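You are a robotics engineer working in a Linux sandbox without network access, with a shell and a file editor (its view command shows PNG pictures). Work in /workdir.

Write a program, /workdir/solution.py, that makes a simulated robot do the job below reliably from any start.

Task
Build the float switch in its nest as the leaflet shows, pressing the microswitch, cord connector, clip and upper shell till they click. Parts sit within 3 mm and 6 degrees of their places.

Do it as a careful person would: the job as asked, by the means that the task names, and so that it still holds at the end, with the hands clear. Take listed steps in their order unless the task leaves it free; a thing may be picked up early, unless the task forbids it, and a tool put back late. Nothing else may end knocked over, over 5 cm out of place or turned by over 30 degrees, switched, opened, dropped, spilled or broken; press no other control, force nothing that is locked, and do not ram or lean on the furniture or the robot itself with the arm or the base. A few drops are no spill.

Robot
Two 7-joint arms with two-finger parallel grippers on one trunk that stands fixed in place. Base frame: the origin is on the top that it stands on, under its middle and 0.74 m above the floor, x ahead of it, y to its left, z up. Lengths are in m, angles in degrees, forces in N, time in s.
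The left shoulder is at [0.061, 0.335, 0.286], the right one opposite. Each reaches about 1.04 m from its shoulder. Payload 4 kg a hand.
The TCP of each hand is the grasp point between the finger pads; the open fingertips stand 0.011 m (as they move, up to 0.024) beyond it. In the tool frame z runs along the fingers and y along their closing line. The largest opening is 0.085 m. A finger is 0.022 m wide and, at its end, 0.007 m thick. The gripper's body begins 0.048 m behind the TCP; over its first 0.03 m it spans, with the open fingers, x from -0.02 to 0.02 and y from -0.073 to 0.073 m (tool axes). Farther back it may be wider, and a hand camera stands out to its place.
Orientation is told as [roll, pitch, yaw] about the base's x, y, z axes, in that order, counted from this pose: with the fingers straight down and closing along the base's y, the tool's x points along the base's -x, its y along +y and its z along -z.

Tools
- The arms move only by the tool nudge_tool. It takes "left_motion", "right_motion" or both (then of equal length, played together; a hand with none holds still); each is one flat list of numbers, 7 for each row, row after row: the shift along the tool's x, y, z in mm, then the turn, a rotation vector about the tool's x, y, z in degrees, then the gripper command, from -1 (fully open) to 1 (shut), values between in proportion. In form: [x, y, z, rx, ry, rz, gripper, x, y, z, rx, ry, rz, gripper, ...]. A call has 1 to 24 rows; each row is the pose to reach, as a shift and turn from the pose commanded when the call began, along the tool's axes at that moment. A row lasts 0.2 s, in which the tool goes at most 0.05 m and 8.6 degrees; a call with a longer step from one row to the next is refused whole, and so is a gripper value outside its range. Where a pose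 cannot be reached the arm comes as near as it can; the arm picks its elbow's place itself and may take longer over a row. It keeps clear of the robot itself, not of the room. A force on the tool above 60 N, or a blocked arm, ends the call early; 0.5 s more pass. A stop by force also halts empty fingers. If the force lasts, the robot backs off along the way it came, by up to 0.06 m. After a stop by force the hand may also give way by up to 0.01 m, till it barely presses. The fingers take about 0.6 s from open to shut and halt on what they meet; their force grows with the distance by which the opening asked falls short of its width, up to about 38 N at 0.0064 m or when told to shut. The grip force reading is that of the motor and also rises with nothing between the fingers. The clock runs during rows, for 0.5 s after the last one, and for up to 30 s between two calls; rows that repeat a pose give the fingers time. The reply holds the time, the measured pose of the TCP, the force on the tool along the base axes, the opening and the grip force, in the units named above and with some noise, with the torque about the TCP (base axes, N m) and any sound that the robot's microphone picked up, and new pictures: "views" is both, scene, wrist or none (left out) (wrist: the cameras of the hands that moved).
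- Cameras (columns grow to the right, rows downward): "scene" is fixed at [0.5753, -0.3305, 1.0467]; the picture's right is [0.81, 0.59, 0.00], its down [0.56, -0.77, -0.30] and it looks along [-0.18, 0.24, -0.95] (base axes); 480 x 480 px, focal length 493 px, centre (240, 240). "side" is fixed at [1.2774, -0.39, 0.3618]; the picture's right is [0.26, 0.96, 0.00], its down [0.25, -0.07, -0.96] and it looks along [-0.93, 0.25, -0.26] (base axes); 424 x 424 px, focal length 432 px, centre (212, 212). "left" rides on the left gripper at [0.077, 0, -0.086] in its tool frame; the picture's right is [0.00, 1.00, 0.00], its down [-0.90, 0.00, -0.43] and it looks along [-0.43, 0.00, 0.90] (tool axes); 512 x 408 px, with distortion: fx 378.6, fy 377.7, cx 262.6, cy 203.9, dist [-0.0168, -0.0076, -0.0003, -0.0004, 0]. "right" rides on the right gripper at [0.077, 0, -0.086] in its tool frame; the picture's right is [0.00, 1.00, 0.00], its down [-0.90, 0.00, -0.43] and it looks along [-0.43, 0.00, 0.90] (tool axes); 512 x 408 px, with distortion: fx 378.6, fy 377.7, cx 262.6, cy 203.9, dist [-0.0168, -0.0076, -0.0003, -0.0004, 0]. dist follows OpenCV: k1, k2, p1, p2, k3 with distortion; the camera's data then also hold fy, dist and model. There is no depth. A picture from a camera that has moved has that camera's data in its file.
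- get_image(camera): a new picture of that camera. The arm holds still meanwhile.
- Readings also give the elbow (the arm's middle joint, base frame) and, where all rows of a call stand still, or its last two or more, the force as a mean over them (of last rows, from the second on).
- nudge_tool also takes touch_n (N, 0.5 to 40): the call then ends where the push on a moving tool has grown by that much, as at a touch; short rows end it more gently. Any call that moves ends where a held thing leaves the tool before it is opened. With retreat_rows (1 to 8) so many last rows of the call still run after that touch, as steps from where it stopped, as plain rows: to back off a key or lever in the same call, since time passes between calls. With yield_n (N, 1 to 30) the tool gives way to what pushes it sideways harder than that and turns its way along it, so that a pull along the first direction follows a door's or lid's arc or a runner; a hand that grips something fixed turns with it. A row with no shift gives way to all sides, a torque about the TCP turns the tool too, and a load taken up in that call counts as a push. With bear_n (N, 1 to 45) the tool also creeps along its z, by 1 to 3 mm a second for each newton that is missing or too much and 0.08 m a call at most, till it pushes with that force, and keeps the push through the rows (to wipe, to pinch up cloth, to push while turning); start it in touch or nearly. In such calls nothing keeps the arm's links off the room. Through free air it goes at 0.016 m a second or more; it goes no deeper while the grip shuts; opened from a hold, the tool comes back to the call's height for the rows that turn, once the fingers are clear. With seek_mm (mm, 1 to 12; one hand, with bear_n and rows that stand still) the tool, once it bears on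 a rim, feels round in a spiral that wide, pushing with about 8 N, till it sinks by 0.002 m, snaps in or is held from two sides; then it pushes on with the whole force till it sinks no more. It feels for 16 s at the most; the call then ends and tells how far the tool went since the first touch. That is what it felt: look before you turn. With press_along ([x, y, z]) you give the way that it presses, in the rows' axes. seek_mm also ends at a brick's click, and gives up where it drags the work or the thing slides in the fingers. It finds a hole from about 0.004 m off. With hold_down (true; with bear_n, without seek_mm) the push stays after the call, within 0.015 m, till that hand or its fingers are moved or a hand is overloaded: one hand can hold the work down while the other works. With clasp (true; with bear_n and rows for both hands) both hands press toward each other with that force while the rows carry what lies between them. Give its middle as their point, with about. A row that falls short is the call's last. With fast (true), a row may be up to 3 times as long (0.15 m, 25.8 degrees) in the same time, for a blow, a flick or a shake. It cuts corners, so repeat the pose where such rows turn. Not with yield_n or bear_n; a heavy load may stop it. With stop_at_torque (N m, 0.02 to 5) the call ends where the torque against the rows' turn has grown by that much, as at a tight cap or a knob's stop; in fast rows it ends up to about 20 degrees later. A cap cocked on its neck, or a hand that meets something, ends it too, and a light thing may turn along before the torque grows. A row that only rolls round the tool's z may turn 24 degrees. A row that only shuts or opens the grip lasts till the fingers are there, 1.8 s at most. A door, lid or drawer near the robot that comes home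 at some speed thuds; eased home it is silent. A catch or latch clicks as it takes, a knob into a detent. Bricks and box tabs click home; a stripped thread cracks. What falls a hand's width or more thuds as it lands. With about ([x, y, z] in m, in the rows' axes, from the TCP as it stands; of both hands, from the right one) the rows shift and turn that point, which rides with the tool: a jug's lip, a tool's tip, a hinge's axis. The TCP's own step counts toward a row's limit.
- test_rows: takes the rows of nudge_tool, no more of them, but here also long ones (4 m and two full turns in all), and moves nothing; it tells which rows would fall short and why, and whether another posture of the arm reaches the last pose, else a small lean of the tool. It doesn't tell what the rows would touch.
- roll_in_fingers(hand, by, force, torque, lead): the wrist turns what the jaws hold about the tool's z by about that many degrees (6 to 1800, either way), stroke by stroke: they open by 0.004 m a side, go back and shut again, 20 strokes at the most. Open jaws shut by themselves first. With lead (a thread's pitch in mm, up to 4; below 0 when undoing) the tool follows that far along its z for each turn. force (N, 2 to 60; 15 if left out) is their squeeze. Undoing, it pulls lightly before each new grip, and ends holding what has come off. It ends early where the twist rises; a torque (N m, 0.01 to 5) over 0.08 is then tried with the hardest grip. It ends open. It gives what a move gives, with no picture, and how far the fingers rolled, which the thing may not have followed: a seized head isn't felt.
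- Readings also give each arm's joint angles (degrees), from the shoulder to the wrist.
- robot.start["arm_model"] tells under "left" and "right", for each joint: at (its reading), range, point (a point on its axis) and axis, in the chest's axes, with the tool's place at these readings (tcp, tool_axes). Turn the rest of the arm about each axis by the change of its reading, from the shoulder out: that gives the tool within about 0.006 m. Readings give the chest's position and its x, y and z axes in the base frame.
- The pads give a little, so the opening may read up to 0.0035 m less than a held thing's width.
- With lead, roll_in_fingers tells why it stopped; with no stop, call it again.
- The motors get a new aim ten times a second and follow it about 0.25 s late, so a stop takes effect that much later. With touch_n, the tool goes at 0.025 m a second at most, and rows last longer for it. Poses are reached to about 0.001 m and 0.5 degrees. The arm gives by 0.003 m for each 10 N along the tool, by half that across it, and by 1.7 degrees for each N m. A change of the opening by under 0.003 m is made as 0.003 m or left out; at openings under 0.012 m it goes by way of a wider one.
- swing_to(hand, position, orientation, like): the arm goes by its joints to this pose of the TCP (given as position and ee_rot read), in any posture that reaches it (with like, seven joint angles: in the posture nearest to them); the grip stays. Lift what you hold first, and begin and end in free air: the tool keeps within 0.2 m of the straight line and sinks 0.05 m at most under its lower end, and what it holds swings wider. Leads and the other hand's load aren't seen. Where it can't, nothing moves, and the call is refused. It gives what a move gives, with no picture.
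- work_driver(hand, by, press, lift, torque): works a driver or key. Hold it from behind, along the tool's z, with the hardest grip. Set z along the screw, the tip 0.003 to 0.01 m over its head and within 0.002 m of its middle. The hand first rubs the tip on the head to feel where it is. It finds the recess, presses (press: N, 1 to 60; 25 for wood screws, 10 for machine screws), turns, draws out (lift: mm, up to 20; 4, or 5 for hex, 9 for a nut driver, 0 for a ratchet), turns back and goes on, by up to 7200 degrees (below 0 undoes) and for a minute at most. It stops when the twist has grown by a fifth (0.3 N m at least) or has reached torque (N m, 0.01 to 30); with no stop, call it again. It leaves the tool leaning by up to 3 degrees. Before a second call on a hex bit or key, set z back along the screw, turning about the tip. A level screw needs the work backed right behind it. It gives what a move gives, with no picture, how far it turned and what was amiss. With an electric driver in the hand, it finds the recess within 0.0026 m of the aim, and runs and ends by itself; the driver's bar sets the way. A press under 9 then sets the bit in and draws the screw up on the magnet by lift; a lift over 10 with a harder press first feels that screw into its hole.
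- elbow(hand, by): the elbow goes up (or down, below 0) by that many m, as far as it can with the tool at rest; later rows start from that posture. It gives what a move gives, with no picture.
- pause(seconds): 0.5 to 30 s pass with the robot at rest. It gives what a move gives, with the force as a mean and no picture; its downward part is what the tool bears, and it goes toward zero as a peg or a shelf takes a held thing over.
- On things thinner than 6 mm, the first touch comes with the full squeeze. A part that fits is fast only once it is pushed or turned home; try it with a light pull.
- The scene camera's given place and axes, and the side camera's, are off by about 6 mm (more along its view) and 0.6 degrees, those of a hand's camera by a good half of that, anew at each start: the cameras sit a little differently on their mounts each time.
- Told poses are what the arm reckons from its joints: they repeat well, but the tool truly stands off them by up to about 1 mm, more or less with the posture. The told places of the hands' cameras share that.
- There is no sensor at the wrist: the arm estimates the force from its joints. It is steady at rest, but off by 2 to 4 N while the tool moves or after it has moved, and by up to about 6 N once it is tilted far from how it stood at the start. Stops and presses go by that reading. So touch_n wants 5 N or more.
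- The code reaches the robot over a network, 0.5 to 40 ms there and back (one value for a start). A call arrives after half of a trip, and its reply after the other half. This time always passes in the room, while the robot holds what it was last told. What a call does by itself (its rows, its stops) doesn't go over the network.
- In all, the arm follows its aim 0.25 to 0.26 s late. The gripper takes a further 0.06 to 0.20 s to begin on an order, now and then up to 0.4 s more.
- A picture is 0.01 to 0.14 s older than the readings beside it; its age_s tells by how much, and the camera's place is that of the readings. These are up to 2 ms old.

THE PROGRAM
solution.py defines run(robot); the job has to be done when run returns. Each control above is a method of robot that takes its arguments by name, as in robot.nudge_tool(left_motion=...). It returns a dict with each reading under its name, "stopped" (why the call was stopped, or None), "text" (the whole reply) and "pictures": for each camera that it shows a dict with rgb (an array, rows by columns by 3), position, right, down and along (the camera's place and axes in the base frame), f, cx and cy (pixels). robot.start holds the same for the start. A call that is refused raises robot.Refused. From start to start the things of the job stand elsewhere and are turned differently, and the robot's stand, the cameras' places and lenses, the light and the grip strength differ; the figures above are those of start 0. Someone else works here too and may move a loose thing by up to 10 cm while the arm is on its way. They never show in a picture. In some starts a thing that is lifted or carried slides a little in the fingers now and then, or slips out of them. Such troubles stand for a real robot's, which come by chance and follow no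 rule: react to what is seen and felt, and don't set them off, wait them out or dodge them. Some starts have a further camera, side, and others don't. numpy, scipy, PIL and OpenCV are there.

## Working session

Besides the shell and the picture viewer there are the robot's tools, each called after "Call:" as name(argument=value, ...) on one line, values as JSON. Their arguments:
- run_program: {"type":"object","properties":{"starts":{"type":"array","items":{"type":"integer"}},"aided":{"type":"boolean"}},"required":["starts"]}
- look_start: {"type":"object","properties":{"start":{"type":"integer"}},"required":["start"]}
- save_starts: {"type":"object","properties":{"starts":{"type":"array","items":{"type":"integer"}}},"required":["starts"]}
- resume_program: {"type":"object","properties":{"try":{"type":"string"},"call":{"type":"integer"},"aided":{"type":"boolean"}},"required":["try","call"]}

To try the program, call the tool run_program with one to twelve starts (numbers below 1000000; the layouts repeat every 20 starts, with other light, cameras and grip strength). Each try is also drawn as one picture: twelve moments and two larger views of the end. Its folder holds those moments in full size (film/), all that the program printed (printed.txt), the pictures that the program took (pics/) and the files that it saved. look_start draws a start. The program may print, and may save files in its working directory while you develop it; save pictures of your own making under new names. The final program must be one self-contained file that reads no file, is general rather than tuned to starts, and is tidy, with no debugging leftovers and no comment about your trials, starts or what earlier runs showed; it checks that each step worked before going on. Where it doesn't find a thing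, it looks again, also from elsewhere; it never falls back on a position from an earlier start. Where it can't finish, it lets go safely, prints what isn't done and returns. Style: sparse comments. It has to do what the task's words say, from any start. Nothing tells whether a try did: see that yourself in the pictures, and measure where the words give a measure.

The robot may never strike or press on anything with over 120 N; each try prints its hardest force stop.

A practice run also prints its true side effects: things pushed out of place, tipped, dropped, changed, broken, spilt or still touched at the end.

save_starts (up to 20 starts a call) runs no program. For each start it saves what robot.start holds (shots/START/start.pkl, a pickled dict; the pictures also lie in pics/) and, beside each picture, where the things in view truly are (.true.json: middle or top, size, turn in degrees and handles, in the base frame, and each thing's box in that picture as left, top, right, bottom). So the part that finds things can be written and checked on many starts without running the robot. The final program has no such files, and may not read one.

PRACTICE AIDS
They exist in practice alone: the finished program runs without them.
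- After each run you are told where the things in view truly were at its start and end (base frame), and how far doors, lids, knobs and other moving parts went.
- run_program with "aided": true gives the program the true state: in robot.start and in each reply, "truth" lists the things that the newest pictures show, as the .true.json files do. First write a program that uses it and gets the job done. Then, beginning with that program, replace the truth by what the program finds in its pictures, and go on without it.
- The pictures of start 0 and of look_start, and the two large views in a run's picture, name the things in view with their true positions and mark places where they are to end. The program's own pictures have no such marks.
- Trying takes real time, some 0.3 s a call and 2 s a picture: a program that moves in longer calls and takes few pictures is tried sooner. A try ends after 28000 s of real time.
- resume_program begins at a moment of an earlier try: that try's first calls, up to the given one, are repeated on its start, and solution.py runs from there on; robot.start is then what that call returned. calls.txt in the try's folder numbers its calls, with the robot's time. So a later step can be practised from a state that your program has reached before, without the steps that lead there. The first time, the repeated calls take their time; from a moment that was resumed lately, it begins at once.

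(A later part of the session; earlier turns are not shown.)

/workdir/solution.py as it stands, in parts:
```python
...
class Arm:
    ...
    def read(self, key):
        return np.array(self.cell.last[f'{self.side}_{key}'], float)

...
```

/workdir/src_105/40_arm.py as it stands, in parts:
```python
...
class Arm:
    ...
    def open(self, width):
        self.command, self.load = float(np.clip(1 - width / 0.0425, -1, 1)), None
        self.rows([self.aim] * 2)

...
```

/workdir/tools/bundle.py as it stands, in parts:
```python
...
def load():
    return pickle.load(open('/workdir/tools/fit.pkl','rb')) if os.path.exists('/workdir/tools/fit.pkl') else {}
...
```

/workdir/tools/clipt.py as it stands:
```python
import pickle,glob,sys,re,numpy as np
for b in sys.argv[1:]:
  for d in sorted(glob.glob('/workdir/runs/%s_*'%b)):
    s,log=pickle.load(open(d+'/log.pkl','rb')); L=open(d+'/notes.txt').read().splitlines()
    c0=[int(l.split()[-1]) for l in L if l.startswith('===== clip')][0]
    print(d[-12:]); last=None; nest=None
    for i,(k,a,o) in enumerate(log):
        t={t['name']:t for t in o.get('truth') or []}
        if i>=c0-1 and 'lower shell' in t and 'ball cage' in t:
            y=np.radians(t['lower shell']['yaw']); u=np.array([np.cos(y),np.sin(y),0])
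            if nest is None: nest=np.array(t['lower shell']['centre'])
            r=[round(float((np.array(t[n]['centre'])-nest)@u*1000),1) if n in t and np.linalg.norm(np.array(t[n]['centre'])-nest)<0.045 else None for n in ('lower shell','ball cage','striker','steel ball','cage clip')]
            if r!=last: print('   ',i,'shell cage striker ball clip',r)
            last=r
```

Call:
run_program(starts=[161,170,171,184,193,215,222,175], aided=true)

```text
start 161: the program ran to its end; ended at 517 s after 322 calls; force stops 0; side effects: none; picture: runs/106_start161/film.png
truly, at the start (base frame, m): lower shell middle [0.41, 0.081, 0.009], turned 147.0 degrees; ball cage middle [0.294, -0.182, 0.008], turned 87.0 degrees; striker middle [0.281, -0.077, 0.01], turned 38.0 degrees; steel ball middle [0.616, -0.081, 0.01], turned -126.0 degrees; microswitch middle [0.184, -0.176, 0.005], turned 151.0 degrees; cord connector middle [0.528, 0.001, 0.008], turned -111.0 degrees; cage clip middle [0.734, -0.087, 0.008], turned 59.0 degrees; upper shell middle [0.399, -0.247, 0.014], turned 166.0 degrees; leaflet middle [0.417, 0.258, 0.133], turned 3.0 degrees
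truly, at the end (base frame, m): lower shell middle [0.452, -0.1, 0.017], turned 1.0 degrees; ball cage middle [0.435, -0.1, 0.02], turned 1.0 degrees; striker middle [0.457, -0.099, 0.025], turned 0.0 degrees; steel ball middle [0.433, -0.101, 0.024], turned -126.0 degrees; microswitch middle [0.474, -0.1, 0.023], turned 1.0 degrees; cord connector middle [0.51, -0.099, 0.022], turned 0.0 degrees; cage clip middle [0.435, -0.1, 0.032], turned 1.0 degrees; upper shell middle [0.452, -0.1, 0.032], turned 0.0 degrees
Trouble: the striker slipped out of the fingers
The float switch is built.
END sim time 516.8 calls 322 real 435

start 170: the program ran to its end; ended at 383 s after 250 calls; force stops 0; side effects: none; picture: runs/106_start170/film.png
truly, at the start (base frame, m): lower shell middle [0.419, -0.272, 0.009], turned 52.0 degrees; ball cage middle [0.341, -0.119, 0.008], turned -131.0 degrees; striker middle [0.573, -0.243, 0.01], turned -49.0 degrees; steel ball middle [0.362, -0.034, 0.01], turned 143.0 degrees; microswitch middle [0.347, 0.017, 0.005], turned -108.0 degrees; cord connector middle [0.508, 0.103, 0.008], turned -127.0 degrees; cage clip middle [0.571, 0.132, 0.008], turned -149.0 degrees; upper shell middle [0.646, 0.026, 0.014], turned -164.0 degrees; leaflet middle [0.495, 0.282, 0.133], turned 2.0 degrees
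truly, at the end (base frame, m): lower shell middle [0.452, -0.05, 0.017], turned 0.0 degrees; ball cage middle [0.434, -0.05, 0.02], turned 0.0 degrees; striker middle [0.453, -0.05, 0.025], turned 1.0 degrees; steel ball middle [0.43, -0.05, 0.024], turned 144.0 degrees; microswitch middle [0.474, -0.05, 0.023], turned 0.0 degrees; cord connector middle [0.51, -0.05, 0.022], turned 0.0 degrees; cage clip middle [0.434, -0.05, 0.032], turned 180.0 degrees; upper shell middle [0.452, -0.05, 0.032], turned 0.0 degrees
The float switch is built.
END sim time 383.4 calls 250 real 313

start 171: the program ran to its end; ended at 450 s after 297 calls; force stops 0; side effects: none; picture: runs/106_start171/film.png
truly, at the start (base frame, m): lower shell middle [0.148, -0.037, 0.009], turned 17.0 degrees; ball cage middle [0.41, -0.188, 0.008], turned -98.0 degrees; striker middle [0.365, 0.165, 0.01], turned -84.0 degrees; steel ball middle [0.426, 0.037, 0.01], turned -87.0 degrees; microswitch middle [0.488, 0.064, 0.005], turned -58.0 degrees; cord connector middle [0.64, -0.213, 0.008], turned 23.0 degrees; cage clip middle [0.298, -0.176, 0.008], turned 52.0 degrees; upper shell middle [0.638, -0.002, 0.014], turned 47.0 degrees; leaflet middle [0.393, 0.312, 0.133], turned -6.0 degrees
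truly, at the end (base frame, m): lower shell middle [0.402, -0.05, 0.017], turned 0.0 degrees; ball cage middle [0.384, -0.051, 0.02], turned 0.0 degrees; striker middle [0.402, -0.051, 0.025], turned -1.0 degrees; steel ball middle [0.381, -0.05, 0.024], turned -88.0 degrees; microswitch middle [0.424, -0.05, 0.023], turned 0.0 degrees; cord connector middle [0.46, -0.05, 0.022], turned 0.0 degrees; cage clip middle [0.384, -0.051, 0.032], turned 0.0 degrees; upper shell middle [0.402, -0.05, 0.032], turned 0.0 degrees
The float switch is built.
END sim time 449.9 calls 297 real 370

start 184: the program ran to its end; ended at 377 s after 255 calls; force stops 0; side effects: none; picture: runs/106_start184/film.png
truly, at the start (base frame, m): lower shell middle [0.324, -0.122, 0.009], turned -131.0 degrees; ball cage middle [0.33, 0.086, 0.008], turned 59.0 degrees; striker middle [0.371, -0.033, 0.01], turned -122.0 degrees; steel ball middle [0.641, -0.205, 0.01], turned -66.0 degrees; microswitch middle [0.496, -0.167, 0.005], turned 162.0 degrees; cord connector middle [0.553, -0.14, 0.008], turned 41.0 degrees; cage clip middle [0.668, 0.072, 0.008], turned 80.0 degrees; upper shell middle [0.414, 0.084, 0.014], turned -93.0 degrees; leaflet middle [0.404, 0.276, 0.133], turned -6.0 degrees
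truly, at the end (base frame, m): lower shell middle [0.502, -0.05, 0.017], turned 0.0 degrees; ball cage middle [0.484, -0.05, 0.02], turned 0.0 degrees; striker middle [0.505, -0.049, 0.025], turned 0.0 degrees; steel ball middle [0.481, -0.05, 0.024], turned -26.0 degrees; microswitch middle [0.524, -0.05, 0.023], turned 1.0 degrees; cord connector middle [0.56, -0.05, 0.022], turned 0.0 degrees; cage clip middle [0.484, -0.05, 0.032], turned 1.0 degrees; upper shell middle [0.502, -0.05, 0.032], turned 0.0 degrees
The float switch is built.
END sim time 376.9 calls 255 real 323

start 193: the program ran to its end; ended at 405 s after 259 calls; force stops 0; side effects: none; picture: runs/106_start193/film.png
truly, at the start (base frame, m): lower shell middle [0.205, -0.054, 0.009], turned 39.0 degrees; ball cage middle [0.423, -0.169, 0.008], turned 173.0 degrees; striker middle [0.498, 0.039, 0.01], turned 77.0 degrees; steel ball middle [0.535, -0.177, 0.01], turned 5.0 degrees; microswitch middle [0.43, 0.088, 0.005], turned 129.0 degrees; cord connector middle [0.308, -0.059, 0.008], turned 164.0 degrees; cage clip middle [0.623, 0.032, 0.008], turned -50.0 degrees; upper shell middle [0.322, -0.212, 0.014], turned 157.0 degrees; leaflet middle [0.468, 0.313, 0.133], turned 8.0 degrees
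truly, at the end (base frame, m): lower shell middle [0.452, -0.05, 0.017], turned 0.0 degrees; ball cage middle [0.434, -0.05, 0.02], turned 0.0 degrees; striker middle [0.456, -0.05, 0.025], turned 0.0 degrees; steel ball middle [0.431, -0.05, 0.024], turned 4.0 degrees; microswitch middle [0.474, -0.051, 0.023], turned 0.0 degrees; cord connector middle [0.51, -0.051, 0.022], turned -1.0 degrees; cage clip middle [0.434, -0.05, 0.032], turned 0.0 degrees; upper shell middle [0.452, -0.05, 0.032], turned 0.0 degrees
Trouble: the striker is not as it was seen
The float switch is built.
END sim time 404.5 calls 259 real 329

start 215: the program ran to its end; ended at 620 s after 344 calls; force stops 0; side effects: none; picture: runs/106_start215/film.png
truly, at the start (base frame, m): lower shell middle [0.294, -0.111, 0.009], turned 132.0 degrees; ball cage middle [0.295, -0.382, 0.008], turned -80.0 degrees; striker middle [0.412, -0.199, 0.01], turned 49.0 degrees; steel ball middle [0.392, -0.329, 0.01], turned 20.0 degrees; microswitch middle [0.125, -0.1, 0.005], turned -22.0 degrees; cord connector middle [0.424, -0.392, 0.008], turned -27.0 degrees; cage clip middle [0.18, -0.315, 0.008], turned 138.0 degrees; upper shell middle [0.512, -0.293, 0.014], turned 62.0 degrees; leaflet middle [0.497, 0.011, 0.133], turned -39.0 degrees
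truly, at the end (base frame, m): lower shell middle [0.214, -0.213, 0.017], turned -44.0 degrees; ball cage middle [0.201, -0.201, 0.02], turned -44.0 degrees; striker middle [0.212, -0.213, 0.025], turned -44.0 degrees; steel ball middle [0.198, -0.199, 0.024], turned -66.0 degrees; microswitch middle [0.23, -0.229, 0.023], turned -45.0 degrees; cord connector middle [0.255, -0.254, 0.022], turned -45.0 degrees; cage clip middle [0.201, -0.201, 0.032], turned 136.0 degrees; upper shell middle [0.214, -0.213, 0.032], turned -44.0 degrees
The float switch is built.
END sim time 620.2 calls 344 real 463

start 222: the program ran to its end; ended at 355 s after 249 calls; force stops 0; side effects: none; picture: runs/106_start222/film.png
truly, at the start (base frame, m): lower shell middle [0.35, -0.112, 0.009], turned -92.0 degrees; ball cage middle [0.387, 0.141, 0.008], turned -87.0 degrees; striker middle [0.209, 0.006, 0.01], turned -44.0 degrees; steel ball middle [0.564, 0.045, 0.01], turned -83.0 degrees; microswitch middle [0.273, -0.054, 0.005], turned 0.0 degrees; cord connector middle [0.524, 0.041, 0.008], turned -58.0 degrees; cage clip middle [0.723, 0.064, 0.008], turned -30.0 degrees; upper shell middle [0.7, -0.053, 0.014], turned 21.0 degrees; leaflet middle [0.498, 0.31, 0.133], turned -5.0 degrees
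truly, at the end (base frame, m): lower shell middle [0.502, -0.05, 0.017], turned 0.0 degrees; ball cage middle [0.484, -0.049, 0.02], turned 0.0 degrees; striker middle [0.505, -0.049, 0.025], turned 0.0 degrees; steel ball middle [0.481, -0.05, 0.024], turned -83.0 degrees; microswitch middle [0.524, -0.05, 0.023], turned 0.0 degrees; cord connector middle [0.56, -0.05, 0.022], turned 0.0 degrees; cage clip middle [0.484, -0.049, 0.032], turned 0.0 degrees; upper shell middle [0.502, -0.05, 0.032], turned 0.0 degrees
The float switch is built.
END sim time 355.3 calls 249 real 302

start 175: the program ran to its end; ended at 720 s after 384 calls; force stops 0; side effects: none; picture: runs/106_start175/film.png
truly, at the start (base frame, m): lower shell middle [0.294, -0.111, 0.009], turned 132.0 degrees; ball cage middle [0.295, -0.382, 0.008], turned -80.0 degrees; striker middle [0.412, -0.199, 0.01], turned 49.0 degrees; steel ball middle [0.392, -0.329, 0.01], turned 20.0 degrees; microswitch middle [0.125, -0.1, 0.005], turned -22.0 degrees; cord connector middle [0.424, -0.392, 0.008], turned -27.0 degrees; cage clip middle [0.18, -0.315, 0.008], turned 138.0 degrees; upper shell middle [0.512, -0.293, 0.014], turned 62.0 degrees; leaflet middle [0.497, 0.011, 0.133], turned -39.0 degrees
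truly, at the end (base frame, m): lower shell middle [0.213, -0.213, 0.017], turned -45.0 degrees; ball cage middle [0.201, -0.201, 0.02], turned -45.0 degrees; striker middle [0.215, -0.216, 0.025], turned -46.0 degrees; steel ball middle [0.198, -0.199, 0.024], turned 169.0 degrees; microswitch middle [0.229, -0.229, 0.023], turned -45.0 degrees; cord connector middle [0.255, -0.254, 0.022], turned -44.0 degrees; cage clip middle [0.201, -0.201, 0.032], turned 135.0 degrees; upper shell middle [0.213, -0.213, 0.032], turned -45.0 degrees
Trouble: the cord connector is not as it was seen
The float switch is built.
END sim time 720.4 calls 384 real 540
```

```bash
cd /workdir && python3 tools/clipt.py 106; sed -n 1,100p src/25_parts.py
```

```text
106_start161
    240 shell cage striker ball clip [0.0, -18.0, 4.0, -20.0, None]
    255 shell cage striker ball clip [0.0, -18.0, 4.0, -20.0, -18.0]
    290 shell cage striker ball clip [0.0, -18.0, 4.0, -19.0, -18.0]
    298 shell cage striker ball clip [0.0, -17.0, 5.0, -19.0, -17.0]
    300 shell cage striker ball clip [1.0, -17.0, 5.0, -19.0, -17.0]
    306 shell cage striker ball clip [0.0, -17.0, 5.0, -19.0, -17.0]
    317 shell cage striker ball clip [0.0, -17.0, 4.0, -19.0, -17.0]
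    318 shell cage striker ball clip [0.0, -17.0, 5.0, -19.0, -17.0]
106_start170
    182 shell cage striker ball clip [0.0, -17.0, 2.0, -21.0, None]
    198 shell cage striker ball clip [0.0, -17.0, 2.0, -21.0, -18.0]
    201 shell cage striker ball clip [0.0, -18.0, 1.0, -22.0, -18.0]
    208 shell cage striker ball clip [0.0, -18.0, 1.0, -21.0, -18.0]
    243 shell cage striker ball clip [0.0, -18.0, 1.0, -22.0, -18.0]
106_start171
    231 shell cage striker ball clip [0.0, -17.0, 4.0, -21.0, None]
    247 shell cage striker ball clip [0.0, -17.0, 4.0, -21.0, -18.0]
    249 shell cage striker ball clip [0.0, -17.0, 4.0, -21.0, -19.0]
    250 shell cage striker ball clip [0.0, -18.0, 0.0, -21.0, -18.0]
    257 shell cage striker ball clip [0.0, -18.0, 1.0, -21.0, -18.0]
    279 shell cage striker ball clip [0.0, -18.0, 0.0, -21.0, -18.0]
106_start175
    290 shell cage striker ball clip [0.0, -17.0, 4.2, -19.8, None]
    307 shell cage striker ball clip [0.0, -17.0, 4.2, -19.8, -17.7]
    309 shell cage striker ball clip [0.0, -17.0, 4.2, -19.8, -17.0]
    317 shell cage striker ball clip [0.0, -17.0, 4.2, -19.8, -17.7]
    318 shell cage striker ball clip [0.0, -17.0, 3.5, -19.8, -17.7]
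    319 shell cage striker ball clip [0.0, -17.0, 3.5, -20.5, -17.7]
    320 shell cage striker ball clip [0.0, -17.0, 2.8, -21.2, -18.4]
    321 shell cage striker ball clip [0.0, -17.7, 2.8, -21.2, -18.4]
    322 shell cage striker ball clip [0.0, -18.4, 2.8, -21.2, -18.4]
    364 shell cage striker ball clip [-0.7, -17.7, 2.8, -21.2, -17.7]
    373 shell cage striker ball clip [-0.7, -18.4, 2.8, -21.2, -18.4]
    375 shell cage striker ball clip [-0.7, -17.7, 2.8, -21.2, -18.4]
    376 shell cage striker ball clip [-0.7, -18.4, 2.8, -21.2, -18.4]
    379 shell cage striker ball clip [-0.7, -17.7, 2.8, -21.2, -18.4]
    380 shell cage striker ball clip [-0.7, -17.7, 2.8, -21.2, -17.7]
106_start184
    177 shell cage striker ball clip [0.0, -17.0, 3.0, -21.0, None]
    193 shell cage striker ball clip [0.0, -17.0, 3.0, -21.0, -18.0]
    204 shell cage striker ball clip [0.0, -18.0, 3.0, -21.0, -18.0]
106_start193
    186 shell cage striker ball clip [0.0, -17.0, 4.0, -20.0, None]
    201 shell cage striker ball clip [0.0, -17.0, 4.0, -20.0, -17.0]
    204 shell cage striker ball clip [0.0, -17.0, 5.0, -20.0, -17.0]
    214 shell cage striker ball clip [0.0, -17.0, 4.0, -20.0, -17.0]
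    215 shell cage striker ball clip [0.0, -18.0, 4.0, -20.0, -18.0]
    237 shell cage striker ball clip [0.0, -18.0, 4.0, -21.0, -18.0]
    244 shell cage striker ball clip [0.0, -17.0, 4.0, -21.0, -17.0]
    254 shell cage striker ball clip [0.0, -18.0, 4.0, -21.0, -18.0]
106_start215
    243 shell cage striker ball clip [0.0, -17.0, 4.2, -20.5, None]
    263 shell cage striker ball clip [0.0, -17.0, 4.2, -20.5, -18.4]
    266 shell cage striker ball clip [0.0, -17.7, -1.4, -21.2, -17.7]
    273 shell cage striker ball clip [0.0, -17.7, -1.4, -21.2, -18.4]
    274 shell cage striker ball clip [0.0, -17.7, -1.4, -21.2, -17.7]
    275 shell cage striker ball clip [0.0, -17.7, -2.1, -21.9, -17.7]
    276 shell cage striker ball clip [0.0, -17.7, -2.1, -21.9, -18.4]
    278 shell cage striker ball clip [0.0, -17.7, -2.1, -21.9, -17.7]
    319 shell cage striker ball clip [0.0, -17.7, -1.4, -21.2, -17.7]
    320 shell cage striker ball clip [0.0, -17.7, -0.7, -21.2, -17.7]
    322 shell cage striker ball clip [-0.7, -18.4, -2.1, -21.9, -18.4]
    327 shell cage striker ball clip [0.0, -18.4, -2.1, -21.9, -18.4]
    335 shell cage striker ball clip [-0.7, -18.4, -2.1, -21.9, -18.4]
106_start222
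    176 shell cage striker ball clip [0.0, -17.0, 4.0, -19.0, None]
    191 shell cage striker ball clip [0.0, -17.0, 4.0, -19.0, -17.0]
    201 shell cage striker ball clip [0.0, -17.0, 4.0, -20.0, -17.0]
    203 shell cage striker ball clip [0.0, -17.0, 3.0, -20.0, -18.0]
    205 shell cage striker ball clip [0.0, -18.0, 3.0, -20.0, -18.0]
    231 shell cage striker ball clip [1.0, -17.0, 4.0, -20.0, -17.0]
    239 shell cage striker ball clip [0.0, -17.0, 3.0, -20.0, -17.0]
    241 shell cage striker ball clip [0.0, -18.0, 3.0, -20.0, -18.0]
    242 shell cage striker ball clip [0.0, -18.0, 3.0, -21.0, -18.0]
# ---------------------------------------------------------------- the job's things (mm)
# Each stands on z = 0 with +x toward the cord's end of the float.

SHELL = (-24.85, 26.35, 32.95, 17.9)
SIDES = (-1, 1)
REVERSIBLE = ('microswitch', 'cord connector', 'striker')


def nest_solids():
    return [box(-79.6, 89.6, -49.7, 49.7, 0.2, 7.2), box(58, 70.7, -7.7, 7.7, 7.8, 13.5),
            wall(SHELL, [(0.7, 7.8), (6.15, 7.8), (6.15, 12.7), (2.15, 12.7), (0.7, 10.8)])]


def lower_shell_solids():
    solids = [wall(SHELL, [(-3, 0), (0, 0), (0, 13.8), (-3, 13.8)], notch=5),
              loft([level(egg(SHELL, -0.5), 0.1), level(egg(SHELL, -0.5), 3.9)]),
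              box(15.2, 31, -12.85, 12.85, 3.9, 9.9), box(-44.4, -41.3, -8, 8, 3.9, 8.9)]
    for s in SIDES:
        solids += [box(-32.9, -6.9, s * 14, s * 17, 3.9, 8.9), box(5.7, 8.6, s * 5, s * 13, 3.9, 8.9),
                   loft([level(circle(26, s * 9.5, r, 12), z) for r, z in ((1.35, 9.9), (1.35, 15.3), (0.5, 17))])]
    return solids


def switch_solids():
    solids = [box(-7.85, 7.85, -13.85, 13.85, 0, 10.3), box(-10.4, -7.85, -2.9, 2.9, 2.7, 7.4)]
    for s in SIDES:
        solids += [box(7.85, 12, s * 2.7, s * 7.3, 4, 4.8),
                   loft([level(circle(3, s * 9.45, 1.95, 10), z) for z in (-0.02, 10.32)])]
    return solids


def connector_solids():
    sockets = [loft([np.insert(circle(s * 3.5, 8, 2.5, 10), 0, x, axis=1) for x in (14.5, 15.45)]) for s in SIDES]
    return [rounded_box(-2.55, 15, -7.9, 7.9, 0, 16, 1.8), box(-11.85, -2.6, -4.2, 4.2, 0, 16),
            box(-13.9, -11.85, -6.35, 6.35, 0, 16)] + sockets


def cage_solids():
    def flared(outline):
        return loft([level(outline(flare), z) for flare, z in ((0, 2.3), (0, 14.3), (1.1, 16))])
    solids = [box(-23, 23, -13.5, 13.5, 0, 2.3), flared(lambda f: oblong(-23, -19.5 - f, -11.1, 11.1))]
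    for s in SIDES:
        solids += [flared(lambda f: oblong(-23, 23, *sorted((s * (10 + f), s * 13.5)))),
                   flared(lambda f: oblong(19.4, 23, *sorted((s * (3.6 + f), s * 10))))]
    return solids


def striker_solids():
    return [box(-7.35, -2.55, -9.1, 9.1, 0.2, 19.7), box(-2.55, 7.8, -2.95, 2.95, 0.2, 19.7)]


def clip_solids():
    solids = [box(-22.9, 22.9, -13.35, 13.35, 13.1, 15.6)]
    for s in SIDES:
        solids += [box(-12, 12, s * 13.9, s * 16.7, 0, 16), box(-22.9, 22.9, s * 10.4, s * 13.35, 4.5, 13.1),
                   box(23.35, 26, s * 4.4, s * 10, 0, 16), box(-26, -23.35, s * 4.4, s * 10, 0, 16)]
    return solids


def upper_shell_solids():
    shape = (-24.9, 28.95, 32.8, 20.4)
    dome = [level(egg(shape, 7.8 * (math.cos(a) - 1)), 20 + 8.7 * math.sin(a)) for a in np.radians(range(0, 91, 15))]
    rim = [(-5.4, 4.2), (-1.4, 4.2), (-1.4, 0), (0, 0), (0, 13), (-5.4, 13)]
    return [wall(shape, rim, notch=4.9), loft([level(egg(shape), 13)] + dome)]


class Part:
    """A part: how it looks, how it is held and where it belongs.

    place is its x and z in the lower shell, grip the x of the fingertips and their usual and greatest height,
    colour its mean over a disc of radius core, press the x at which a part that snaps is pushed home,
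    way the x and z from its place at which it has the most room on the way down, release how far over its place
    it is let go and slack how far off it may sit. The striker is left 1.3 mm short of the cage's end wall,
    which would kick it back at any jolt, and so has less slack. The upper shell comes down behind the clip
    and moves forward before it reaches the connector.
    """

    def __init__(self, name, model, place, grip, width, colour, core, press=None, way=(), release=-0.5, slack=2.4,
                 turns=(0,)):
        self.name, self.model, self.turns, self.release, self.slack = name, model, turns, release * MM, slack * MM
        self.place = shift(place[0] * MM, 0, place[1] * MM)
        self.grip_x, self.grip_z, self.grip_limit = np.multiply(grip, MM)
        self.width, self.core, self.colour = width * MM, core * MM, np.array(colour)
        self.way = np.array([*way, (0, release)]) * MM
        self.press = None if press is None else np.array([press * MM, 0, model.high[2]])
        self.radius = np.linalg.norm(model.vertices[:, :2], axis=1).max()
        self.round, self.vivid = isinstance(model, MirrorBall), np.linalg.norm(colour[1:]) > 0.5
        self.least = 0.18 if self.round else 0.4
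        self.flip = shift(z=model.low[2] + model.high[2]) @ turn(x=180) if name in REVERSIBLE else None
        self.half_turn = shift(*model.middle) @ turn(z=180) @ shift(*-model.middle)
        self.printed, self.small = name == 'microswitch', self.radius < 0.035 and not self.round
        self.pose, self.spot, self.top = None, None, UP
        self.loose, self.astray, self.misses, self.steps = press is not None, False, 0, 0

    def lose(self, spot):
        """From now on the part may lie anyhow, somewhere near a spot."""
        self.pose, self.spot, self.top, self.astray = None, spot * [1, 1, 0], UP, True

    def lies(self):
        """All the ways in which it can rest on the bench, with its middle over the origin."""
```

```bash
cd /workdir && for s in 170 171 215 193 161 175; do echo "#### $s"; awk '/^===== steel/{p=1} /^===== upper/{p=0} p' runs/106_start$s/notes.txt | grep "nest moved\|hover error\|^down\|^built\|gripped\|in hand" | tail -16 | cut -c1-200; done
```

```text
#### 170
in hand (-0.3 -0.1 0.3 | -0.0 0.0 -0.0) kept 0.383 free 0.386 px 0.307 0.019
down (-0.1 -0.4 7.3 | -0.0 0.0 -0.2) [-3.9  0.4  1.9] proud 7.357
nest moved (-0.0 0.0 -0.3 | -0.0 0.0 0.0) 0.74 / lower shell (-0.7 -0.2 -0.0 | 0.0 0.0 -0.6) 0.74 / ball cage (-0.0 -0.2 0.0 | 0.0 -0.0 -0.2) 0.70
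built steel ball (-0.6 -0.1 0.0 | 0.0 0.0 -0.0) 0.69 TRUE c(-20.8 0.9 16.9) yaw 142 tilt 0 z [0.015, 0.034]
gripped (571.4 132.3 -0.1 | 0.1 0.2 30.3) 0.629 width 0.033 in hand (0.3 0.0 -0.5 | 0.2 0.1 -0.1)
in hand (-0.4 0.0 -0.3 | -0.0 -0.9 -0.1) kept 0.581 free 0.625 px 1.821 0.033
in hand (-0.1 -0.0 -0.3 | 0.0 0.3 -0.1) kept 0.586 free 0.598 px 0.472 0.033
nest moved (1.2 1.2 -0.1 | 0.0 -0.0 -0.0) 0.72
hover error (-0.8 -1.5 41.6 | -0.2 -0.0 0.0)
in hand (-0.4 0.0 -0.6 | -0.0 0.4 -0.1) kept 0.59 free 0.595 px 0.326 0.033
nest moved (-0.2 -0.2 0.0 | 0.0 -0.0 -0.1) 0.78
hover error (0.2 0.3 13.1 | -0.3 0.1 0.2)
in hand (-0.1 0.1 -0.5 | -0.0 -0.3 -0.1) kept 0.57 free 0.601 px 0.804 0.033
down (0.0 -0.3 1.3 | -0.3 0.1 0.2) [0.5 0.7 0.3] proud 1.429
nest moved (0.0 -0.0 -0.3 | 0.0 -0.0 0.0) 0.82 / lower shell (-0.2 -0.1 0.0 | -0.0 0.0 -0.6) 0.53 / ball cage (0.2 -0.3 -0.0 | 0.0 0.0 -0.2) 0.26
built clip (-0.2 -0.2 1.3 | 0.1 -0.2 0.1) 0.576 TRUE c(-18.8 -0.1 25.3) yaw 179 tilt 0 z [0.025, 0.041]
#### 171
in hand (0.0 -0.0 -0.2 | -0.0 0.0 -0.0) kept 0.425 free 0.418 px 0.188 0.019
down (-0.5 0.1 7.9 | 0.0 -0.1 0.3) [1.2 1.5 0.1] proud 7.904
nest moved (0.2 -0.2 -0.0 | -0.0 -0.0 0.0) 0.74 / lower shell (-0.9 0.2 -0.0 | -0.0 0.0 0.5) 0.69 / ball cage (-0.1 -0.2 0.0 | 0.0 -0.0 -0.0) 0.65
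built steel ball (-0.3 0.1 -0.0 | -0.0 0.0 -0.0) 0.665 TRUE c(-22.6 -0.8 17.2) yaw -87 tilt 0 z [0.015, 0.034]
gripped (297.5 -175.6 0.5 | 0.0 0.2 -128.5) 0.624 width 0.033 in hand (-0.4 -0.0 -0.5 | -0.1 0.2 -0.0)
in hand (0.3 -0.0 -0.3 | -0.0 0.6 -0.1) kept 0.579 free 0.63 px 1.32 0.033
in hand (-0.0 -0.0 -0.1 | 0.0 0.2 -0.0) kept 0.597 free 0.609 px 0.302 0.033
nest moved (-1.9 -1.7 0.7 | -0.0 -0.0 -0.4) 0.77
hover error (2.0 1.8 40.9 | -0.2 0.1 0.3)
in hand (-0.1 -0.0 -0.2 | -0.0 0.2 0.0) kept 0.596 free 0.608 px 0.325 0.033
nest moved (-0.2 -0.0 -0.0 | -0.0 -0.0 -0.0) 0.81
hover error (0.3 -0.4 13.4 | -0.2 0.1 0.3)
in hand (-0.1 0.0 -0.2 | 0.0 -0.0 -0.0) kept 0.578 free 0.586 px 0.379 0.033
down (0.3 -0.1 1.6 | -0.1 -0.1 0.2) [ 0.2  0.6 -0.8] proud 1.621
nest moved (0.1 0.0 -0.2 | -0.0 -0.0 0.1) 0.84 / lower shell (-0.3 0.2 0.0 | -0.0 0.0 0.3) 0.60 / ball cage (0.2 -0.3 -0.0 | 0.0 0.0 -0.1) 0.27
built clip (-0.2 -0.2 1.2 | 0.1 -0.3 -0.1) 0.623 TRUE c(-17.6 0.7 24.8) yaw 0 tilt 0 z [0.025, 0.041]
#### 215
in hand (0.5 -0.0 -1.0 | -0.0 -0.0 -0.0) kept 0.371 free 0.368 px 0.606 0.019
down (-0.0 -0.2 7.5 | -0.1 -0.1 0.3) [ 0.8 -0.2 -0.3] proud 7.569
nest moved (-0.2 -0.1 0.0 | 0.0 0.0 -0.0) 0.70 / lower shell (-0.3 0.1 -0.0 | 0.0 0.0 0.7) 0.69 / ball cage (0.4 -0.2 0.0 | 0.0 -0.0 0.1) 0.70
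built steel ball (-0.1 0.5 -0.0 | -0.0 -0.0 -0.0) 0.659 TRUE c(-20.8 1.5 16.8) yaw -25 tilt 8 z [0.013, 0.036]
gripped (179.8 -316.3 -0.3 | -0.0 -0.3 -42.0) 0.697 width 0.033 in hand (0.3 -0.0 0.1 | 0.2 -0.3 -0.0)
in hand (-0.2 -0.0 -0.2 | -0.0 0.0 0.0) kept 0.679 free 0.686 px 0.2 0.033
in hand (-0.0 -0.0 -0.1 | -0.0 -0.1 -0.0) kept 0.594 free 0.595 px 0.084 0.033
nest moved (0.1 0.3 -0.2 | 0.0 -0.0 0.1) 0.78
hover error (-0.3 -0.3 42.1 | -0.1 -0.0 -0.0)
in hand (-0.2 0.0 -0.3 | -0.0 0.2 -0.0) kept 0.643 free 0.643 px 0.196 0.033
nest moved (0.2 -0.1 -0.0 | -0.0 -0.0 0.0) 0.84
hover error (-0.4 0.0 12.9 | -0.1 0.0 -0.1)
in hand (-0.1 0.0 -0.2 | 0.0 -0.0 -0.0) kept 0.667 free 0.675 px 0.33 0.033
down (-0.2 -0.4 1.6 | -0.0 -0.1 -0.1) [0.7 0.2 0. ] proud 1.645
nest moved (0.2 0.1 -0.2 | 0.0 -0.0 0.0) 0.84 / lower shell (-0.0 0.1 0.0 | -0.0 0.0 0.8) 0.52 / ball cage (0.4 -0.5 -0.0 | 0.0 0.0 -0.0) 0.39
built clip (0.2 -0.2 1.8 | -0.1 -0.6 -0.3) 0.647 TRUE c(-18.5 -0.1 25.3) yaw -179 tilt 0 z [0.025, 0.041]
#### 193
in hand (0.1 -0.0 -0.0 | 0.0 0.0 -0.0) kept 0.388 free 0.41 px 0.265 0.019
down (0.3 0.3 7.4 | -0.1 -0.1 0.2) [-0.5 -0.2 -0.4] proud 7.446
nest moved (-0.0 -0.0 -0.2 | 0.0 -0.0 -0.0) 0.85 / lower shell (-0.2 0.0 0.0 | -0.0 -0.0 -0.0) 0.67 / ball cage (-0.0 0.5 0.0 | 0.0 0.0 0.1) 0.73
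built steel ball (-0.0 0.4 0.0 | -0.0 0.0 0.0) 0.592 TRUE c(-19.9 -0.5 16.7) yaw 5 tilt 1 z [0.015, 0.034]
gripped (621.5 33.3 0.0 | 0.0 0.2 -50.3) 0.713 width 0.033 in hand (0.4 -0.1 0.3 | -0.1 0.3 0.0)
in hand (0.6 0.0 -0.6 | 0.0 -0.3 0.0) kept 0.638 free 0.667 px 0.304 0.033
in hand (-0.0 0.0 -0.1 | 0.0 0.2 0.0) kept 0.642 free 0.651 px 0.343 0.033
nest moved (0.5 -0.2 0.1 | 0.0 0.0 -0.0) 0.75
hover error (-1.0 0.4 42.3 | 0.3 -0.1 -0.2)
in hand (-0.0 -0.1 0.2 | -0.1 -0.2 -0.0) kept 0.644 free 0.648 px 0.257 0.033
nest moved (-0.1 0.1 -0.1 | 0.0 0.0 -0.0) 0.75
hover error (0.0 -0.2 13.0 | 0.3 -0.0 -0.2)
in hand (-0.2 -0.0 0.3 | -0.0 -0.0 0.1) kept 0.662 free 0.67 px 0.245 0.033
down (-0.2 -0.4 1.9 | 0.2 -0.0 -0.1) [-0.5 -0.4 -0.2] proud 1.943
nest moved (0.0 0.0 -0.3 | 0.0 0.0 0.0) 0.77 / lower shell (-0.5 0.1 -0.0 | 0.0 0.0 0.0) 0.62 / ball cage (0.0 0.3 0.0 | 0.0 0.0 0.2) 0.37
built clip (-0.3 -0.1 2.1 | 0.3 0.2 0.0) 0.668 TRUE c(-17.3 -1.3 24.9) yaw 0 tilt 0 z [0.025, 0.041]
#### 161
in hand (0.5 -0.1 -0.3 | -0.0 0.0 0.0) kept 0.264 free 0.426 px 1.684 0.019
down (0.8 -0.3 7.3 | 0.1 -0.1 -0.1) [-1.  -0.9  0.6] proud 7.292
nest moved (0.2 0.1 0.0 | -0.0 -0.0 0.0) 0.76 / lower shell (0.0 0.3 -0.0 | -0.0 -0.0 0.7) 0.55 / ball cage (-0.3 -0.2 0.0 | 0.0 0.0 -0.0) 0.60
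built steel ball (0.9 -0.1 0.0 | -0.0 -0.0 0.0) 0.577 TRUE c(-20.9 -1.9 17.0) yaw -126 tilt 0 z [0.015, 0.034]
gripped (734.7 -86.0 -0.3 | -0.0 -0.4 59.6) 0.605 width 0.033 in hand (-0.4 -0.1 -0.1 | -0.0 -0.4 -0.1)
in hand (-0.8 0.0 -1.0 | -0.0 0.6 -0.1) kept 0.604 free 0.632 px 0.49 0.033
in hand (0.1 -0.0 0.1 | 0.0 -0.1 -0.0) kept 0.539 free 0.544 px 0.186 0.033
nest moved (0.1 -0.1 0.3 | -0.0 -0.0 -0.0) 0.75
hover error (0.6 0.1 41.5 | -0.1 -0.2 0.2)
in hand (-0.2 0.1 -0.4 | 0.0 0.4 0.0) kept 0.517 free 0.532 px 0.403 0.033
nest moved (-0.3 0.3 -0.4 | -0.0 -0.0 -0.0) 0.73
hover error (0.0 -0.5 13.9 | -0.2 -0.1 0.2)
in hand (-0.2 0.1 -0.5 | 0.0 0.0 -0.1) kept 0.509 free 0.528 px 0.567 0.033
down (-0.1 -0.5 1.8 | -0.1 -0.2 0.2) [ 0.5 -1.   0.7] proud 1.886
nest moved (0.3 -0.1 -0.5 | -0.0 -0.0 0.0) 0.78 / lower shell (-0.1 0.4 0.0 | -0.0 0.0 0.5) 0.47 / ball cage (-0.1 -0.4 -0.0 | -0.0 0.0 -0.1) 0.29
built clip (-0.2 -0.1 0.8 | 0.3 -0.4 0.1) 0.507 TRUE c(-18.9 -1.0 25.5) yaw 1 tilt 0 z [0.025, 0.041]
#### 175
in hand (-0.4 -0.1 0.3 | 0.0 0.0 0.0) kept 0.419 free 0.431 px 0.384 0.019
down (-0.2 0.2 7.3 | -0.1 0.2 0.2) [0.9 1.3 2.9] proud 7.385
nest moved (-0.2 -0.0 0.1 | -0.0 -0.0 -0.0) 0.78 / lower shell (-0.7 -0.2 -0.0 | 0.0 0.0 0.0) 0.75 / ball cage (0.2 -0.4 0.0 | 0.0 -0.0 0.1) 0.73
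built steel ball (0.1 0.0 0.0 | -0.0 0.0 -0.0) 0.717 TRUE c(-20.6 -0.9 16.6) yaw -145 tilt 1 z [0.015, 0.034]
gripped (180.2 -314.8 -0.4 | -0.0 0.0 137.9) 0.715 width 0.033 in hand (-0.2 -0.0 -0.3 | -0.0 -0.0 -0.2)
in hand (0.2 0.0 -0.3 | 0.1 -0.2 0.1) kept 0.689 free 0.706 px 0.208 0.033
in hand (0.0 0.0 -0.1 | 0.0 -0.1 -0.0) kept 0.649 free 0.65 px 0.216 0.033
nest moved (0.0 0.1 -0.4 | 0.0 -0.0 0.0) 0.84
hover error (-0.3 -0.3 42.3 | -0.1 -0.3 0.3)
in hand (-0.0 0.0 -0.1 | 0.0 -0.0 -0.0) kept 0.651 free 0.652 px 0.144 0.033
nest moved (0.1 -0.1 -0.1 | 0.0 -0.0 0.0) 0.90
hover error (-0.0 -0.0 13.1 | -0.1 -0.2 0.2)
in hand (-0.0 0.0 -0.2 | 0.0 -0.1 -0.0) kept 0.647 free 0.656 px 0.336 0.033
down (0.2 -0.0 1.0 | -0.1 -0.2 0.2) [-0.4  1.5  2.6] proud 1.07
nest moved (0.0 0.3 -0.1 | 0.0 -0.0 -0.0) 0.87 / lower shell (-0.3 -0.3 0.0 | 0.0 0.0 0.0) 0.66 / ball cage (0.4 -0.4 0.0 | 0.0 0.0 0.1) 0.26
built clip (0.6 -0.1 2.0 | -0.2 -0.9 0.2) 0.698 TRUE c(-17.9 -1.1 25.2) yaw -180 tilt 0 z [0.025, 0.041]
```

```bash
cd /workdir && cp src_105/50_cell.py src/50_cell.py && python3 - <<'E'
import pickle,numpy as np
for r,a,b in (('106_start171',244,254),('106_start215',260,269),('105_start215',350,358)):
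    s,log=pickle.load(open('runs/%s/log.pkl'%r,'rb'))
    print(r)
    for i in range(a,b):
        k,arg,o=log[i]; t={t['name']:t for t in o.get('truth') or []}
        m=[v for kk,v in arg.items() if 'motion' in kk]
        print(i,k,[kk for kk in arg],len(m[0])//7 if m else '',np.round(m[0][-7:],2) if m else '',[(n[-5:],t[n]['centre'],t[n]['tilt']) for n in ('ball cage','striker','cage clip') if n in t])
E
sed -n 246,256p runs/106_start171/calls.txt | cut -c1-200
```

```text
106_start171
244 get_image ['camera']   [(' cage', [0.385, -0.05, 0.02], 0), ('riker', [0.406, -0.05, 0.025], 0), (' clip', [0.299, -0.176, 0.067], 0)]
245 swing_to ['hand', 'position', 'orientation', 'like']   [(' cage', [0.385, -0.05, 0.02], 0), ('riker', [0.406, -0.05, 0.025], 0), (' clip', [0.385, -0.048, 0.073], 0)]
246 get_image ['camera']   [(' cage', [0.385, -0.05, 0.02], 0), ('riker', [0.406, -0.05, 0.025], 0), (' clip', [0.385, -0.048, 0.073], 0)]
247 nudge_tool ['left_motion', 'touch_n'] 7 [-1.84  1.47 27.22  0.   -0.    0.38  1.  ] [(' cage', [0.385, -0.05, 0.02], 0), ('riker', [0.406, -0.05, 0.025], 0), (' clip', [0.384, -0.05, 0.045], 0)]
248 get_image ['camera']   [(' cage', [0.385, -0.05, 0.02], 0), ('riker', [0.406, -0.05, 0.025], 0), (' clip', [0.384, -0.05, 0.045], 0)]
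249 nudge_tool ['left_motion', 'touch_n'] 2 [-0.18  0.01  0.02  0.   -0.    0.02  1.  ] [(' cage', [0.385, -0.05, 0.02], 0), ('riker', [0.406, -0.05, 0.025], 0), (' clip', [0.383, -0.05, 0.045], 0)]
250 nudge_tool ['left_motion', 'touch_n'] 13 [ 0.04 -0.02 11.8   0.   -0.   -0.    1.  ] [(' cage', [0.384, -0.05, 0.02], 0), ('riker', [0.402, -0.05, 0.025], 0), (' clip', [0.384, -0.05, 0.033], 0)]
251 get_image ['camera']   [(' cage', [0.384, -0.05, 0.02], 0), ('riker', [0.402, -0.05, 0.025], 0), (' clip', [0.384, -0.05, 0.033], 0)]
252 nudge_tool ['left_motion'] 2 [ 0.   -0.    0.    0.   -0.   -0.    0.05] [(' cage', [0.384, -0.05, 0.02], 0), ('riker', [0.402, -0.05, 0.025], 0), (' clip', [0.384, -0.05, 0.033], 0)]
253 nudge_tool ['left_motion'] 3 [ -0.12   0.07 -35.     0.    -0.    -0.     0.05] [(' cage', [0.384, -0.05, 0.02], 0), ('riker', [0.402, -0.05, 0.025], 0), (' clip', [0.384, -0.05, 0.033], 0)]
106_start215
260 get_image ['camera']   [(' cage', [0.202, -0.202, 0.02], 0), ('riker', [0.217, -0.217, 0.025], 0), (' clip', [0.18, -0.315, 0.068], 0)]
261 swing_to ['hand', 'position', 'orientation', 'like']   [(' cage', [0.202, -0.202, 0.02], 0), ('riker', [0.217, -0.217, 0.025], 0), (' clip', [0.201, -0.201, 0.074], 0)]
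262 get_image ['camera']   [(' cage', [0.202, -0.202, 0.02], 0), ('riker', [0.217, -0.217, 0.025], 0), (' clip', [0.201, -0.201, 0.074], 0)]
263 nudge_tool ['left_motion', 'touch_n'] 7 [ 0.26 -0.33 28.77  0.   -0.   -0.08  1.  ] [(' cage', [0.202, -0.202, 0.02], 0), ('riker', [0.217, -0.217, 0.025], 0), (' clip', [0.201, -0.201, 0.045], 0)]
264 get_image ['camera']   [(' cage', [0.202, -0.202, 0.02], 0), ('riker', [0.217, -0.217, 0.025], 0), (' clip', [0.201, -0.201, 0.045], 0)]
265 nudge_tool ['left_motion', 'touch_n'] 2 [ 0.23  0.1   0.01 -0.    0.   -0.03  1.  ] [(' cage', [0.202, -0.202, 0.02], 0), ('riker', [0.217, -0.217, 0.025], 0), (' clip', [0.201, -0.201, 0.045], 0)]
266 nudge_tool ['left_motion', 'touch_n'] 13 [ 0.06 -0.03 11.8  -0.   -0.   -0.    1.  ] [(' cage', [0.201, -0.202, 0.02], 0), ('riker', [0.212, -0.214, 0.025], 0), (' clip', [0.201, -0.202, 0.034], 0)]
267 get_image ['camera']   [(' cage', [0.201, -0.202, 0.02], 0), ('riker', [0.212, -0.214, 0.025], 0), (' clip', [0.201, -0.202, 0.034], 0)]
268 nudge_tool ['left_motion'] 2 [ 0.    0.    0.   -0.   -0.   -0.    0.05] [(' cage', [0.201, -0.202, 0.02], 0), ('riker', [0.212, -0.214, 0.025], 0), (' clip', [0.201, -0.202, 0.033], 0)]
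105_start215
350 swing_to ['hand', 'position', 'orientation', 'like']   [(' cage', [0.201, -0.201, 0.02], 0), ('riker', [0.216, -0.216, 0.025], 0), (' clip', [0.201, -0.201, 0.074], 0)]
351 get_image ['camera']   [(' cage', [0.201, -0.201, 0.02], 0), ('riker', [0.216, -0.216, 0.025], 0), (' clip', [0.201, -0.201, 0.074], 0)]
352 nudge_tool ['left_motion', 'touch_n'] 7 [ 1.07  0.33 27.76 -0.   -0.   -0.    1.  ] [(' cage', [0.201, -0.201, 0.02], 0), ('riker', [0.216, -0.216, 0.025], 0), (' clip', [0.201, -0.202, 0.046], 0)]
353 get_image ['camera']   [(' cage', [0.201, -0.201, 0.02], 0), ('riker', [0.216, -0.216, 0.025], 0), (' clip', [0.201, -0.202, 0.046], 0)]
354 nudge_tool ['left_motion', 'touch_n'] 2 [ 0.22 -0.35  0.1   0.   -0.    0.11  1.  ] [(' cage', [0.201, -0.201, 0.02], 0), ('riker', [0.216, -0.216, 0.025], 0), (' clip', [0.202, -0.202, 0.046], 0)]
355 nudge_tool ['left_motion', 'touch_n'] 13 [ 0.  -0.  11.8  0.  -0.  -0.   1. ] [(' cage', [0.202, -0.202, 0.02], 0), ('riker', [0.217, -0.218, 0.025], 0), (' clip', [0.202, -0.202, 0.034], 0)]
356 get_image ['camera']   [(' cage', [0.202, -0.202, 0.02], 0), ('riker', [0.217, -0.218, 0.025], 0), (' clip', [0.202, -0.202, 0.034], 0)]
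357 nudge_tool ['left_motion'] 2 [ 0.   -0.    0.    0.   -0.   -0.    0.05] [(' cage', [0.202, -0.202, 0.02], 0), ('riker', [0.217, -0.218, 0.025], 0), (' clip', [0.202, -0.202, 0.033], 0)]
246 363.4 s swing_to
247 363.4 s get_image
248 366.0 s nudge_tool
249 366.0 s get_image
250 367.8 s nudge_tool
251 370.9 s nudge_tool
252 370.9 s get_image
253 372.6 s nudge_tool
254 373.7 s nudge_tool
255 373.7 s get_image
256 375.4 s nudge_tool
```

```bash
cd /workdir && cat > tools/x_kick2.py <<'E'
import numpy as np, os
from scipy.spatial.transform import Rotation
def run(robot):
    todo=open('/workdir/view/todo.txt').read().splitlines()
    open('/workdir/view/todo.txt','w').write('\n'.join(todo[1:]))
    dx,pace,yaw=map(float,todo[0].split())
    r=robot.start
    R=Rotation.from_euler('xyz',r['left_ee_rot'],degrees=True).as_matrix()@np.diag([-1,1,-1])
    u=np.array([np.cos(np.radians(yaw)),np.sin(np.radians(yaw)),0])
    def show(o,tag):
        t={t['name']:t for t in o.get('truth') or []}
        c=np.array(t['lower shell']['centre'])
        print(tag,[(n[-5:],round(float((np.array(t[n]['centre'])-c)@u*1000),1),t[n]['centre'][2],t[n]['tilt']) for n in ('ball cage','striker','steel ball','cage clip') if n in t],o['left_contact_force'])
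    d=R.T@(u*dx)
    o=robot.nudge_tool(left_motion=[*map(float,d),0,0,0,1]*2); show(o,'dx %s pace %s'%(dx,pace))
    zs=list(np.arange(1,7.9,1.0))+list(np.arange(7+pace,11.81,pace))+[11.8,11.8]
    z0=0
    for i in range(0,len(zs),24):
        o=robot.nudge_tool(left_motion=[float(v) for z in zs[i:i+24] for v in (0,0,z-z0,0,0,0,1)],touch_n=7); z0=zs[i:i+24][-1]; show(o,'z %.1f'%z0)
    o=robot.nudge_tool(left_motion=[0,0,0,0,0,0,0.05]*2); show(o,'open')
E
cp tools/x_kick2.py solution.py; printf '0 1 0\n0 0.25 0\n0 0.1 0\n-0.4 0.25 0\n2.4 1 0\n2.4 0.25 0\n' > view/todo.txt
```

```text
(no output)
```

Call:
resume_program(try="106_start171", call=250, aided=true)

```text
start 171: the program ran to its end; ended at 373 s after 3 calls; force stops 0; side effects: none; picture: runs/107_start171/film.png
truly, at the start (base frame, m): lower shell middle [0.148, -0.037, 0.009], turned 17.0 degrees; ball cage middle [0.41, -0.188, 0.008], turned -98.0 degrees; striker middle [0.365, 0.165, 0.01], turned -84.0 degrees; steel ball middle [0.426, 0.037, 0.01], turned -87.0 degrees; microswitch middle [0.488, 0.064, 0.005], turned -58.0 degrees; cord connector middle [0.64, -0.213, 0.008], turned 23.0 degrees; cage clip middle [0.298, -0.176, 0.008], turned 52.0 degrees; upper shell middle [0.638, -0.002, 0.014], turned 47.0 degrees; leaflet middle [0.393, 0.312, 0.133], turned -6.0 degrees
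truly, at the end (base frame, m): lower shell middle [0.402, -0.05, 0.017], turned 0.0 degrees; ball cage middle [0.384, -0.05, 0.02], turned 0.0 degrees; striker middle [0.402, -0.051, 0.025], turned -1.0 degrees; steel ball middle [0.381, -0.05, 0.025], turned -87.0 degrees; microswitch middle [0.424, -0.05, 0.023], turned 0.0 degrees; cord connector middle [0.46, -0.05, 0.022], turned 0.0 degrees; cage clip middle [0.384, -0.05, 0.033], turned 0.0 degrees; upper shell middle [0.638, -0.002, 0.014], turned 47.0 degrees; leaflet middle [0.393, 0.312, 0.133], turned -6.0 degrees
dx 0.0 pace 1.0 [(' cage', -17.0, 0.02, 0), ('riker', 4.0, 0.025, 0), (' ball', -21.0, 0.025, 0), (' clip', -19.0, 0.045, 0)] [-0.8, 0.2, -1.9]
z 11.8 [(' cage', -18.0, 0.02, 0), ('riker', -1.0, 0.025, 0), (' ball', -22.0, 0.024, 8), (' clip', -18.0, 0.034, 0)] [-0.9, 0.5, -1.3]
open [(' cage', -18.0, 0.02, 0), ('riker', 0.0, 0.025, 0), (' ball', -21.0, 0.025, 5), (' clip', -18.0, 0.033, 0)] [-1.3, 0.5, -1.4]
```

Call:
resume_program(try="106_start171", call=250, aided=true)

```text
start 171: the program ran to its end; ended at 377 s after 4 calls; force stops 0; side effects: none; picture: runs/108_start171/film.png
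truly, at the start (base frame, m): lower shell middle [0.148, -0.037, 0.009], turned 17.0 degrees; ball cage middle [0.41, -0.188, 0.008], turned -98.0 degrees; striker middle [0.365, 0.165, 0.01], turned -84.0 degrees; steel ball middle [0.426, 0.037, 0.01], turned -87.0 degrees; microswitch middle [0.488, 0.064, 0.005], turned -58.0 degrees; cord connector middle [0.64, -0.213, 0.008], turned 23.0 degrees; cage clip middle [0.298, -0.176, 0.008], turned 52.0 degrees; upper shell middle [0.638, -0.002, 0.014], turned 47.0 degrees; leaflet middle [0.393, 0.312, 0.133], turned -6.0 degrees
truly, at the end (base frame, m): lower shell middle [0.402, -0.05, 0.017], turned 1.0 degrees; ball cage middle [0.385, -0.05, 0.02], turned 0.0 degrees; striker middle [0.402, -0.05, 0.025], turned 0.0 degrees; microswitch middle [0.424, -0.05, 0.023], turned 0.0 degrees; cord connector middle [0.46, -0.049, 0.022], turned 1.0 degrees; cage clip middle [0.385, -0.05, 0.033], turned -1.0 degrees; upper shell middle [0.638, -0.002, 0.014], turned 47.0 degrees; leaflet middle [0.393, 0.312, 0.133], turned -6.0 degrees
dx 0.0 pace 0.25 [(' cage', -17.0, 0.02, 0), ('riker', 4.0, 0.025, 0), (' clip', -19.0, 0.045, 0)] [-0.8, 0.2, -1.9]
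z 11.2 [(' cage', -17.0, 0.02, 0), ('riker', 4.0, 0.025, 0), (' clip', -19.0, 0.036, 0)] [-1.6, 0.5, 3.6]
z 11.8 [(' cage', -17.0, 0.02, 0), ('riker', 4.0, 0.025, 0), (' clip', -19.0, 0.036, 0)] [-1.4, 0.2, 3.5]
open [(' cage', -17.0, 0.02, 0), ('riker', 0.0, 0.025, 0), (' clip', -17.0, 0.033, 0)] [-0.9, 0.1, -0.8]
```

Call:
resume_program(try="106_start171", call=250, aided=true)

```text
start 171: the program ran to its end; ended at 383 s after 5 calls; force stops 0; side effects: none; picture: runs/109_start171/film.png
truly, at the start (base frame, m): lower shell middle [0.148, -0.037, 0.009], turned 17.0 degrees; ball cage middle [0.41, -0.188, 0.008], turned -98.0 degrees; striker middle [0.365, 0.165, 0.01], turned -84.0 degrees; steel ball middle [0.426, 0.037, 0.01], turned -87.0 degrees; microswitch middle [0.488, 0.064, 0.005], turned -58.0 degrees; cord connector middle [0.64, -0.213, 0.008], turned 23.0 degrees; cage clip middle [0.298, -0.176, 0.008], turned 52.0 degrees; upper shell middle [0.638, -0.002, 0.014], turned 47.0 degrees; leaflet middle [0.393, 0.312, 0.133], turned -6.0 degrees
truly, at the end (base frame, m): lower shell middle [0.402, -0.05, 0.017], turned 0.0 degrees; ball cage middle [0.384, -0.05, 0.02], turned 0.0 degrees; striker middle [0.405, -0.05, 0.025], turned 0.0 degrees; microswitch middle [0.424, -0.05, 0.023], turned 0.0 degrees; cord connector middle [0.46, -0.05, 0.022], turned 0.0 degrees; cage clip middle [0.384, -0.05, 0.033], turned 0.0 degrees; upper shell middle [0.638, -0.002, 0.014], turned 47.0 degrees; leaflet middle [0.393, 0.312, 0.133], turned -6.0 degrees
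dx 0.0 pace 0.1 [(' cage', -17.0, 0.02, 0), ('riker', 4.0, 0.025, 0), (' clip', -19.0, 0.045, 0)] [-0.8, 0.2, -1.9]
z 8.7 [(' cage', -17.0, 0.02, 0), ('riker', 4.0, 0.025, 0), (' clip', -19.0, 0.036, 0)] [-0.1, 0.2, -2.1]
z 11.1 [(' cage', -18.0, 0.02, 0), ('riker', 2.0, 0.025, 1), (' clip', -19.0, 0.034, 0)] [0.6, -0.4, -1.1]
z 11.8 [(' cage', -18.0, 0.02, 0), ('riker', 2.0, 0.025, 0), (' clip', -18.0, 0.033, 0)] [0.4, 0.2, -1.0]
open [(' cage', -18.0, 0.02, 0), ('riker', 3.0, 0.025, 0), (' clip', -18.0, 0.033, 0)] [-0.2, 0.2, -1.3]
```

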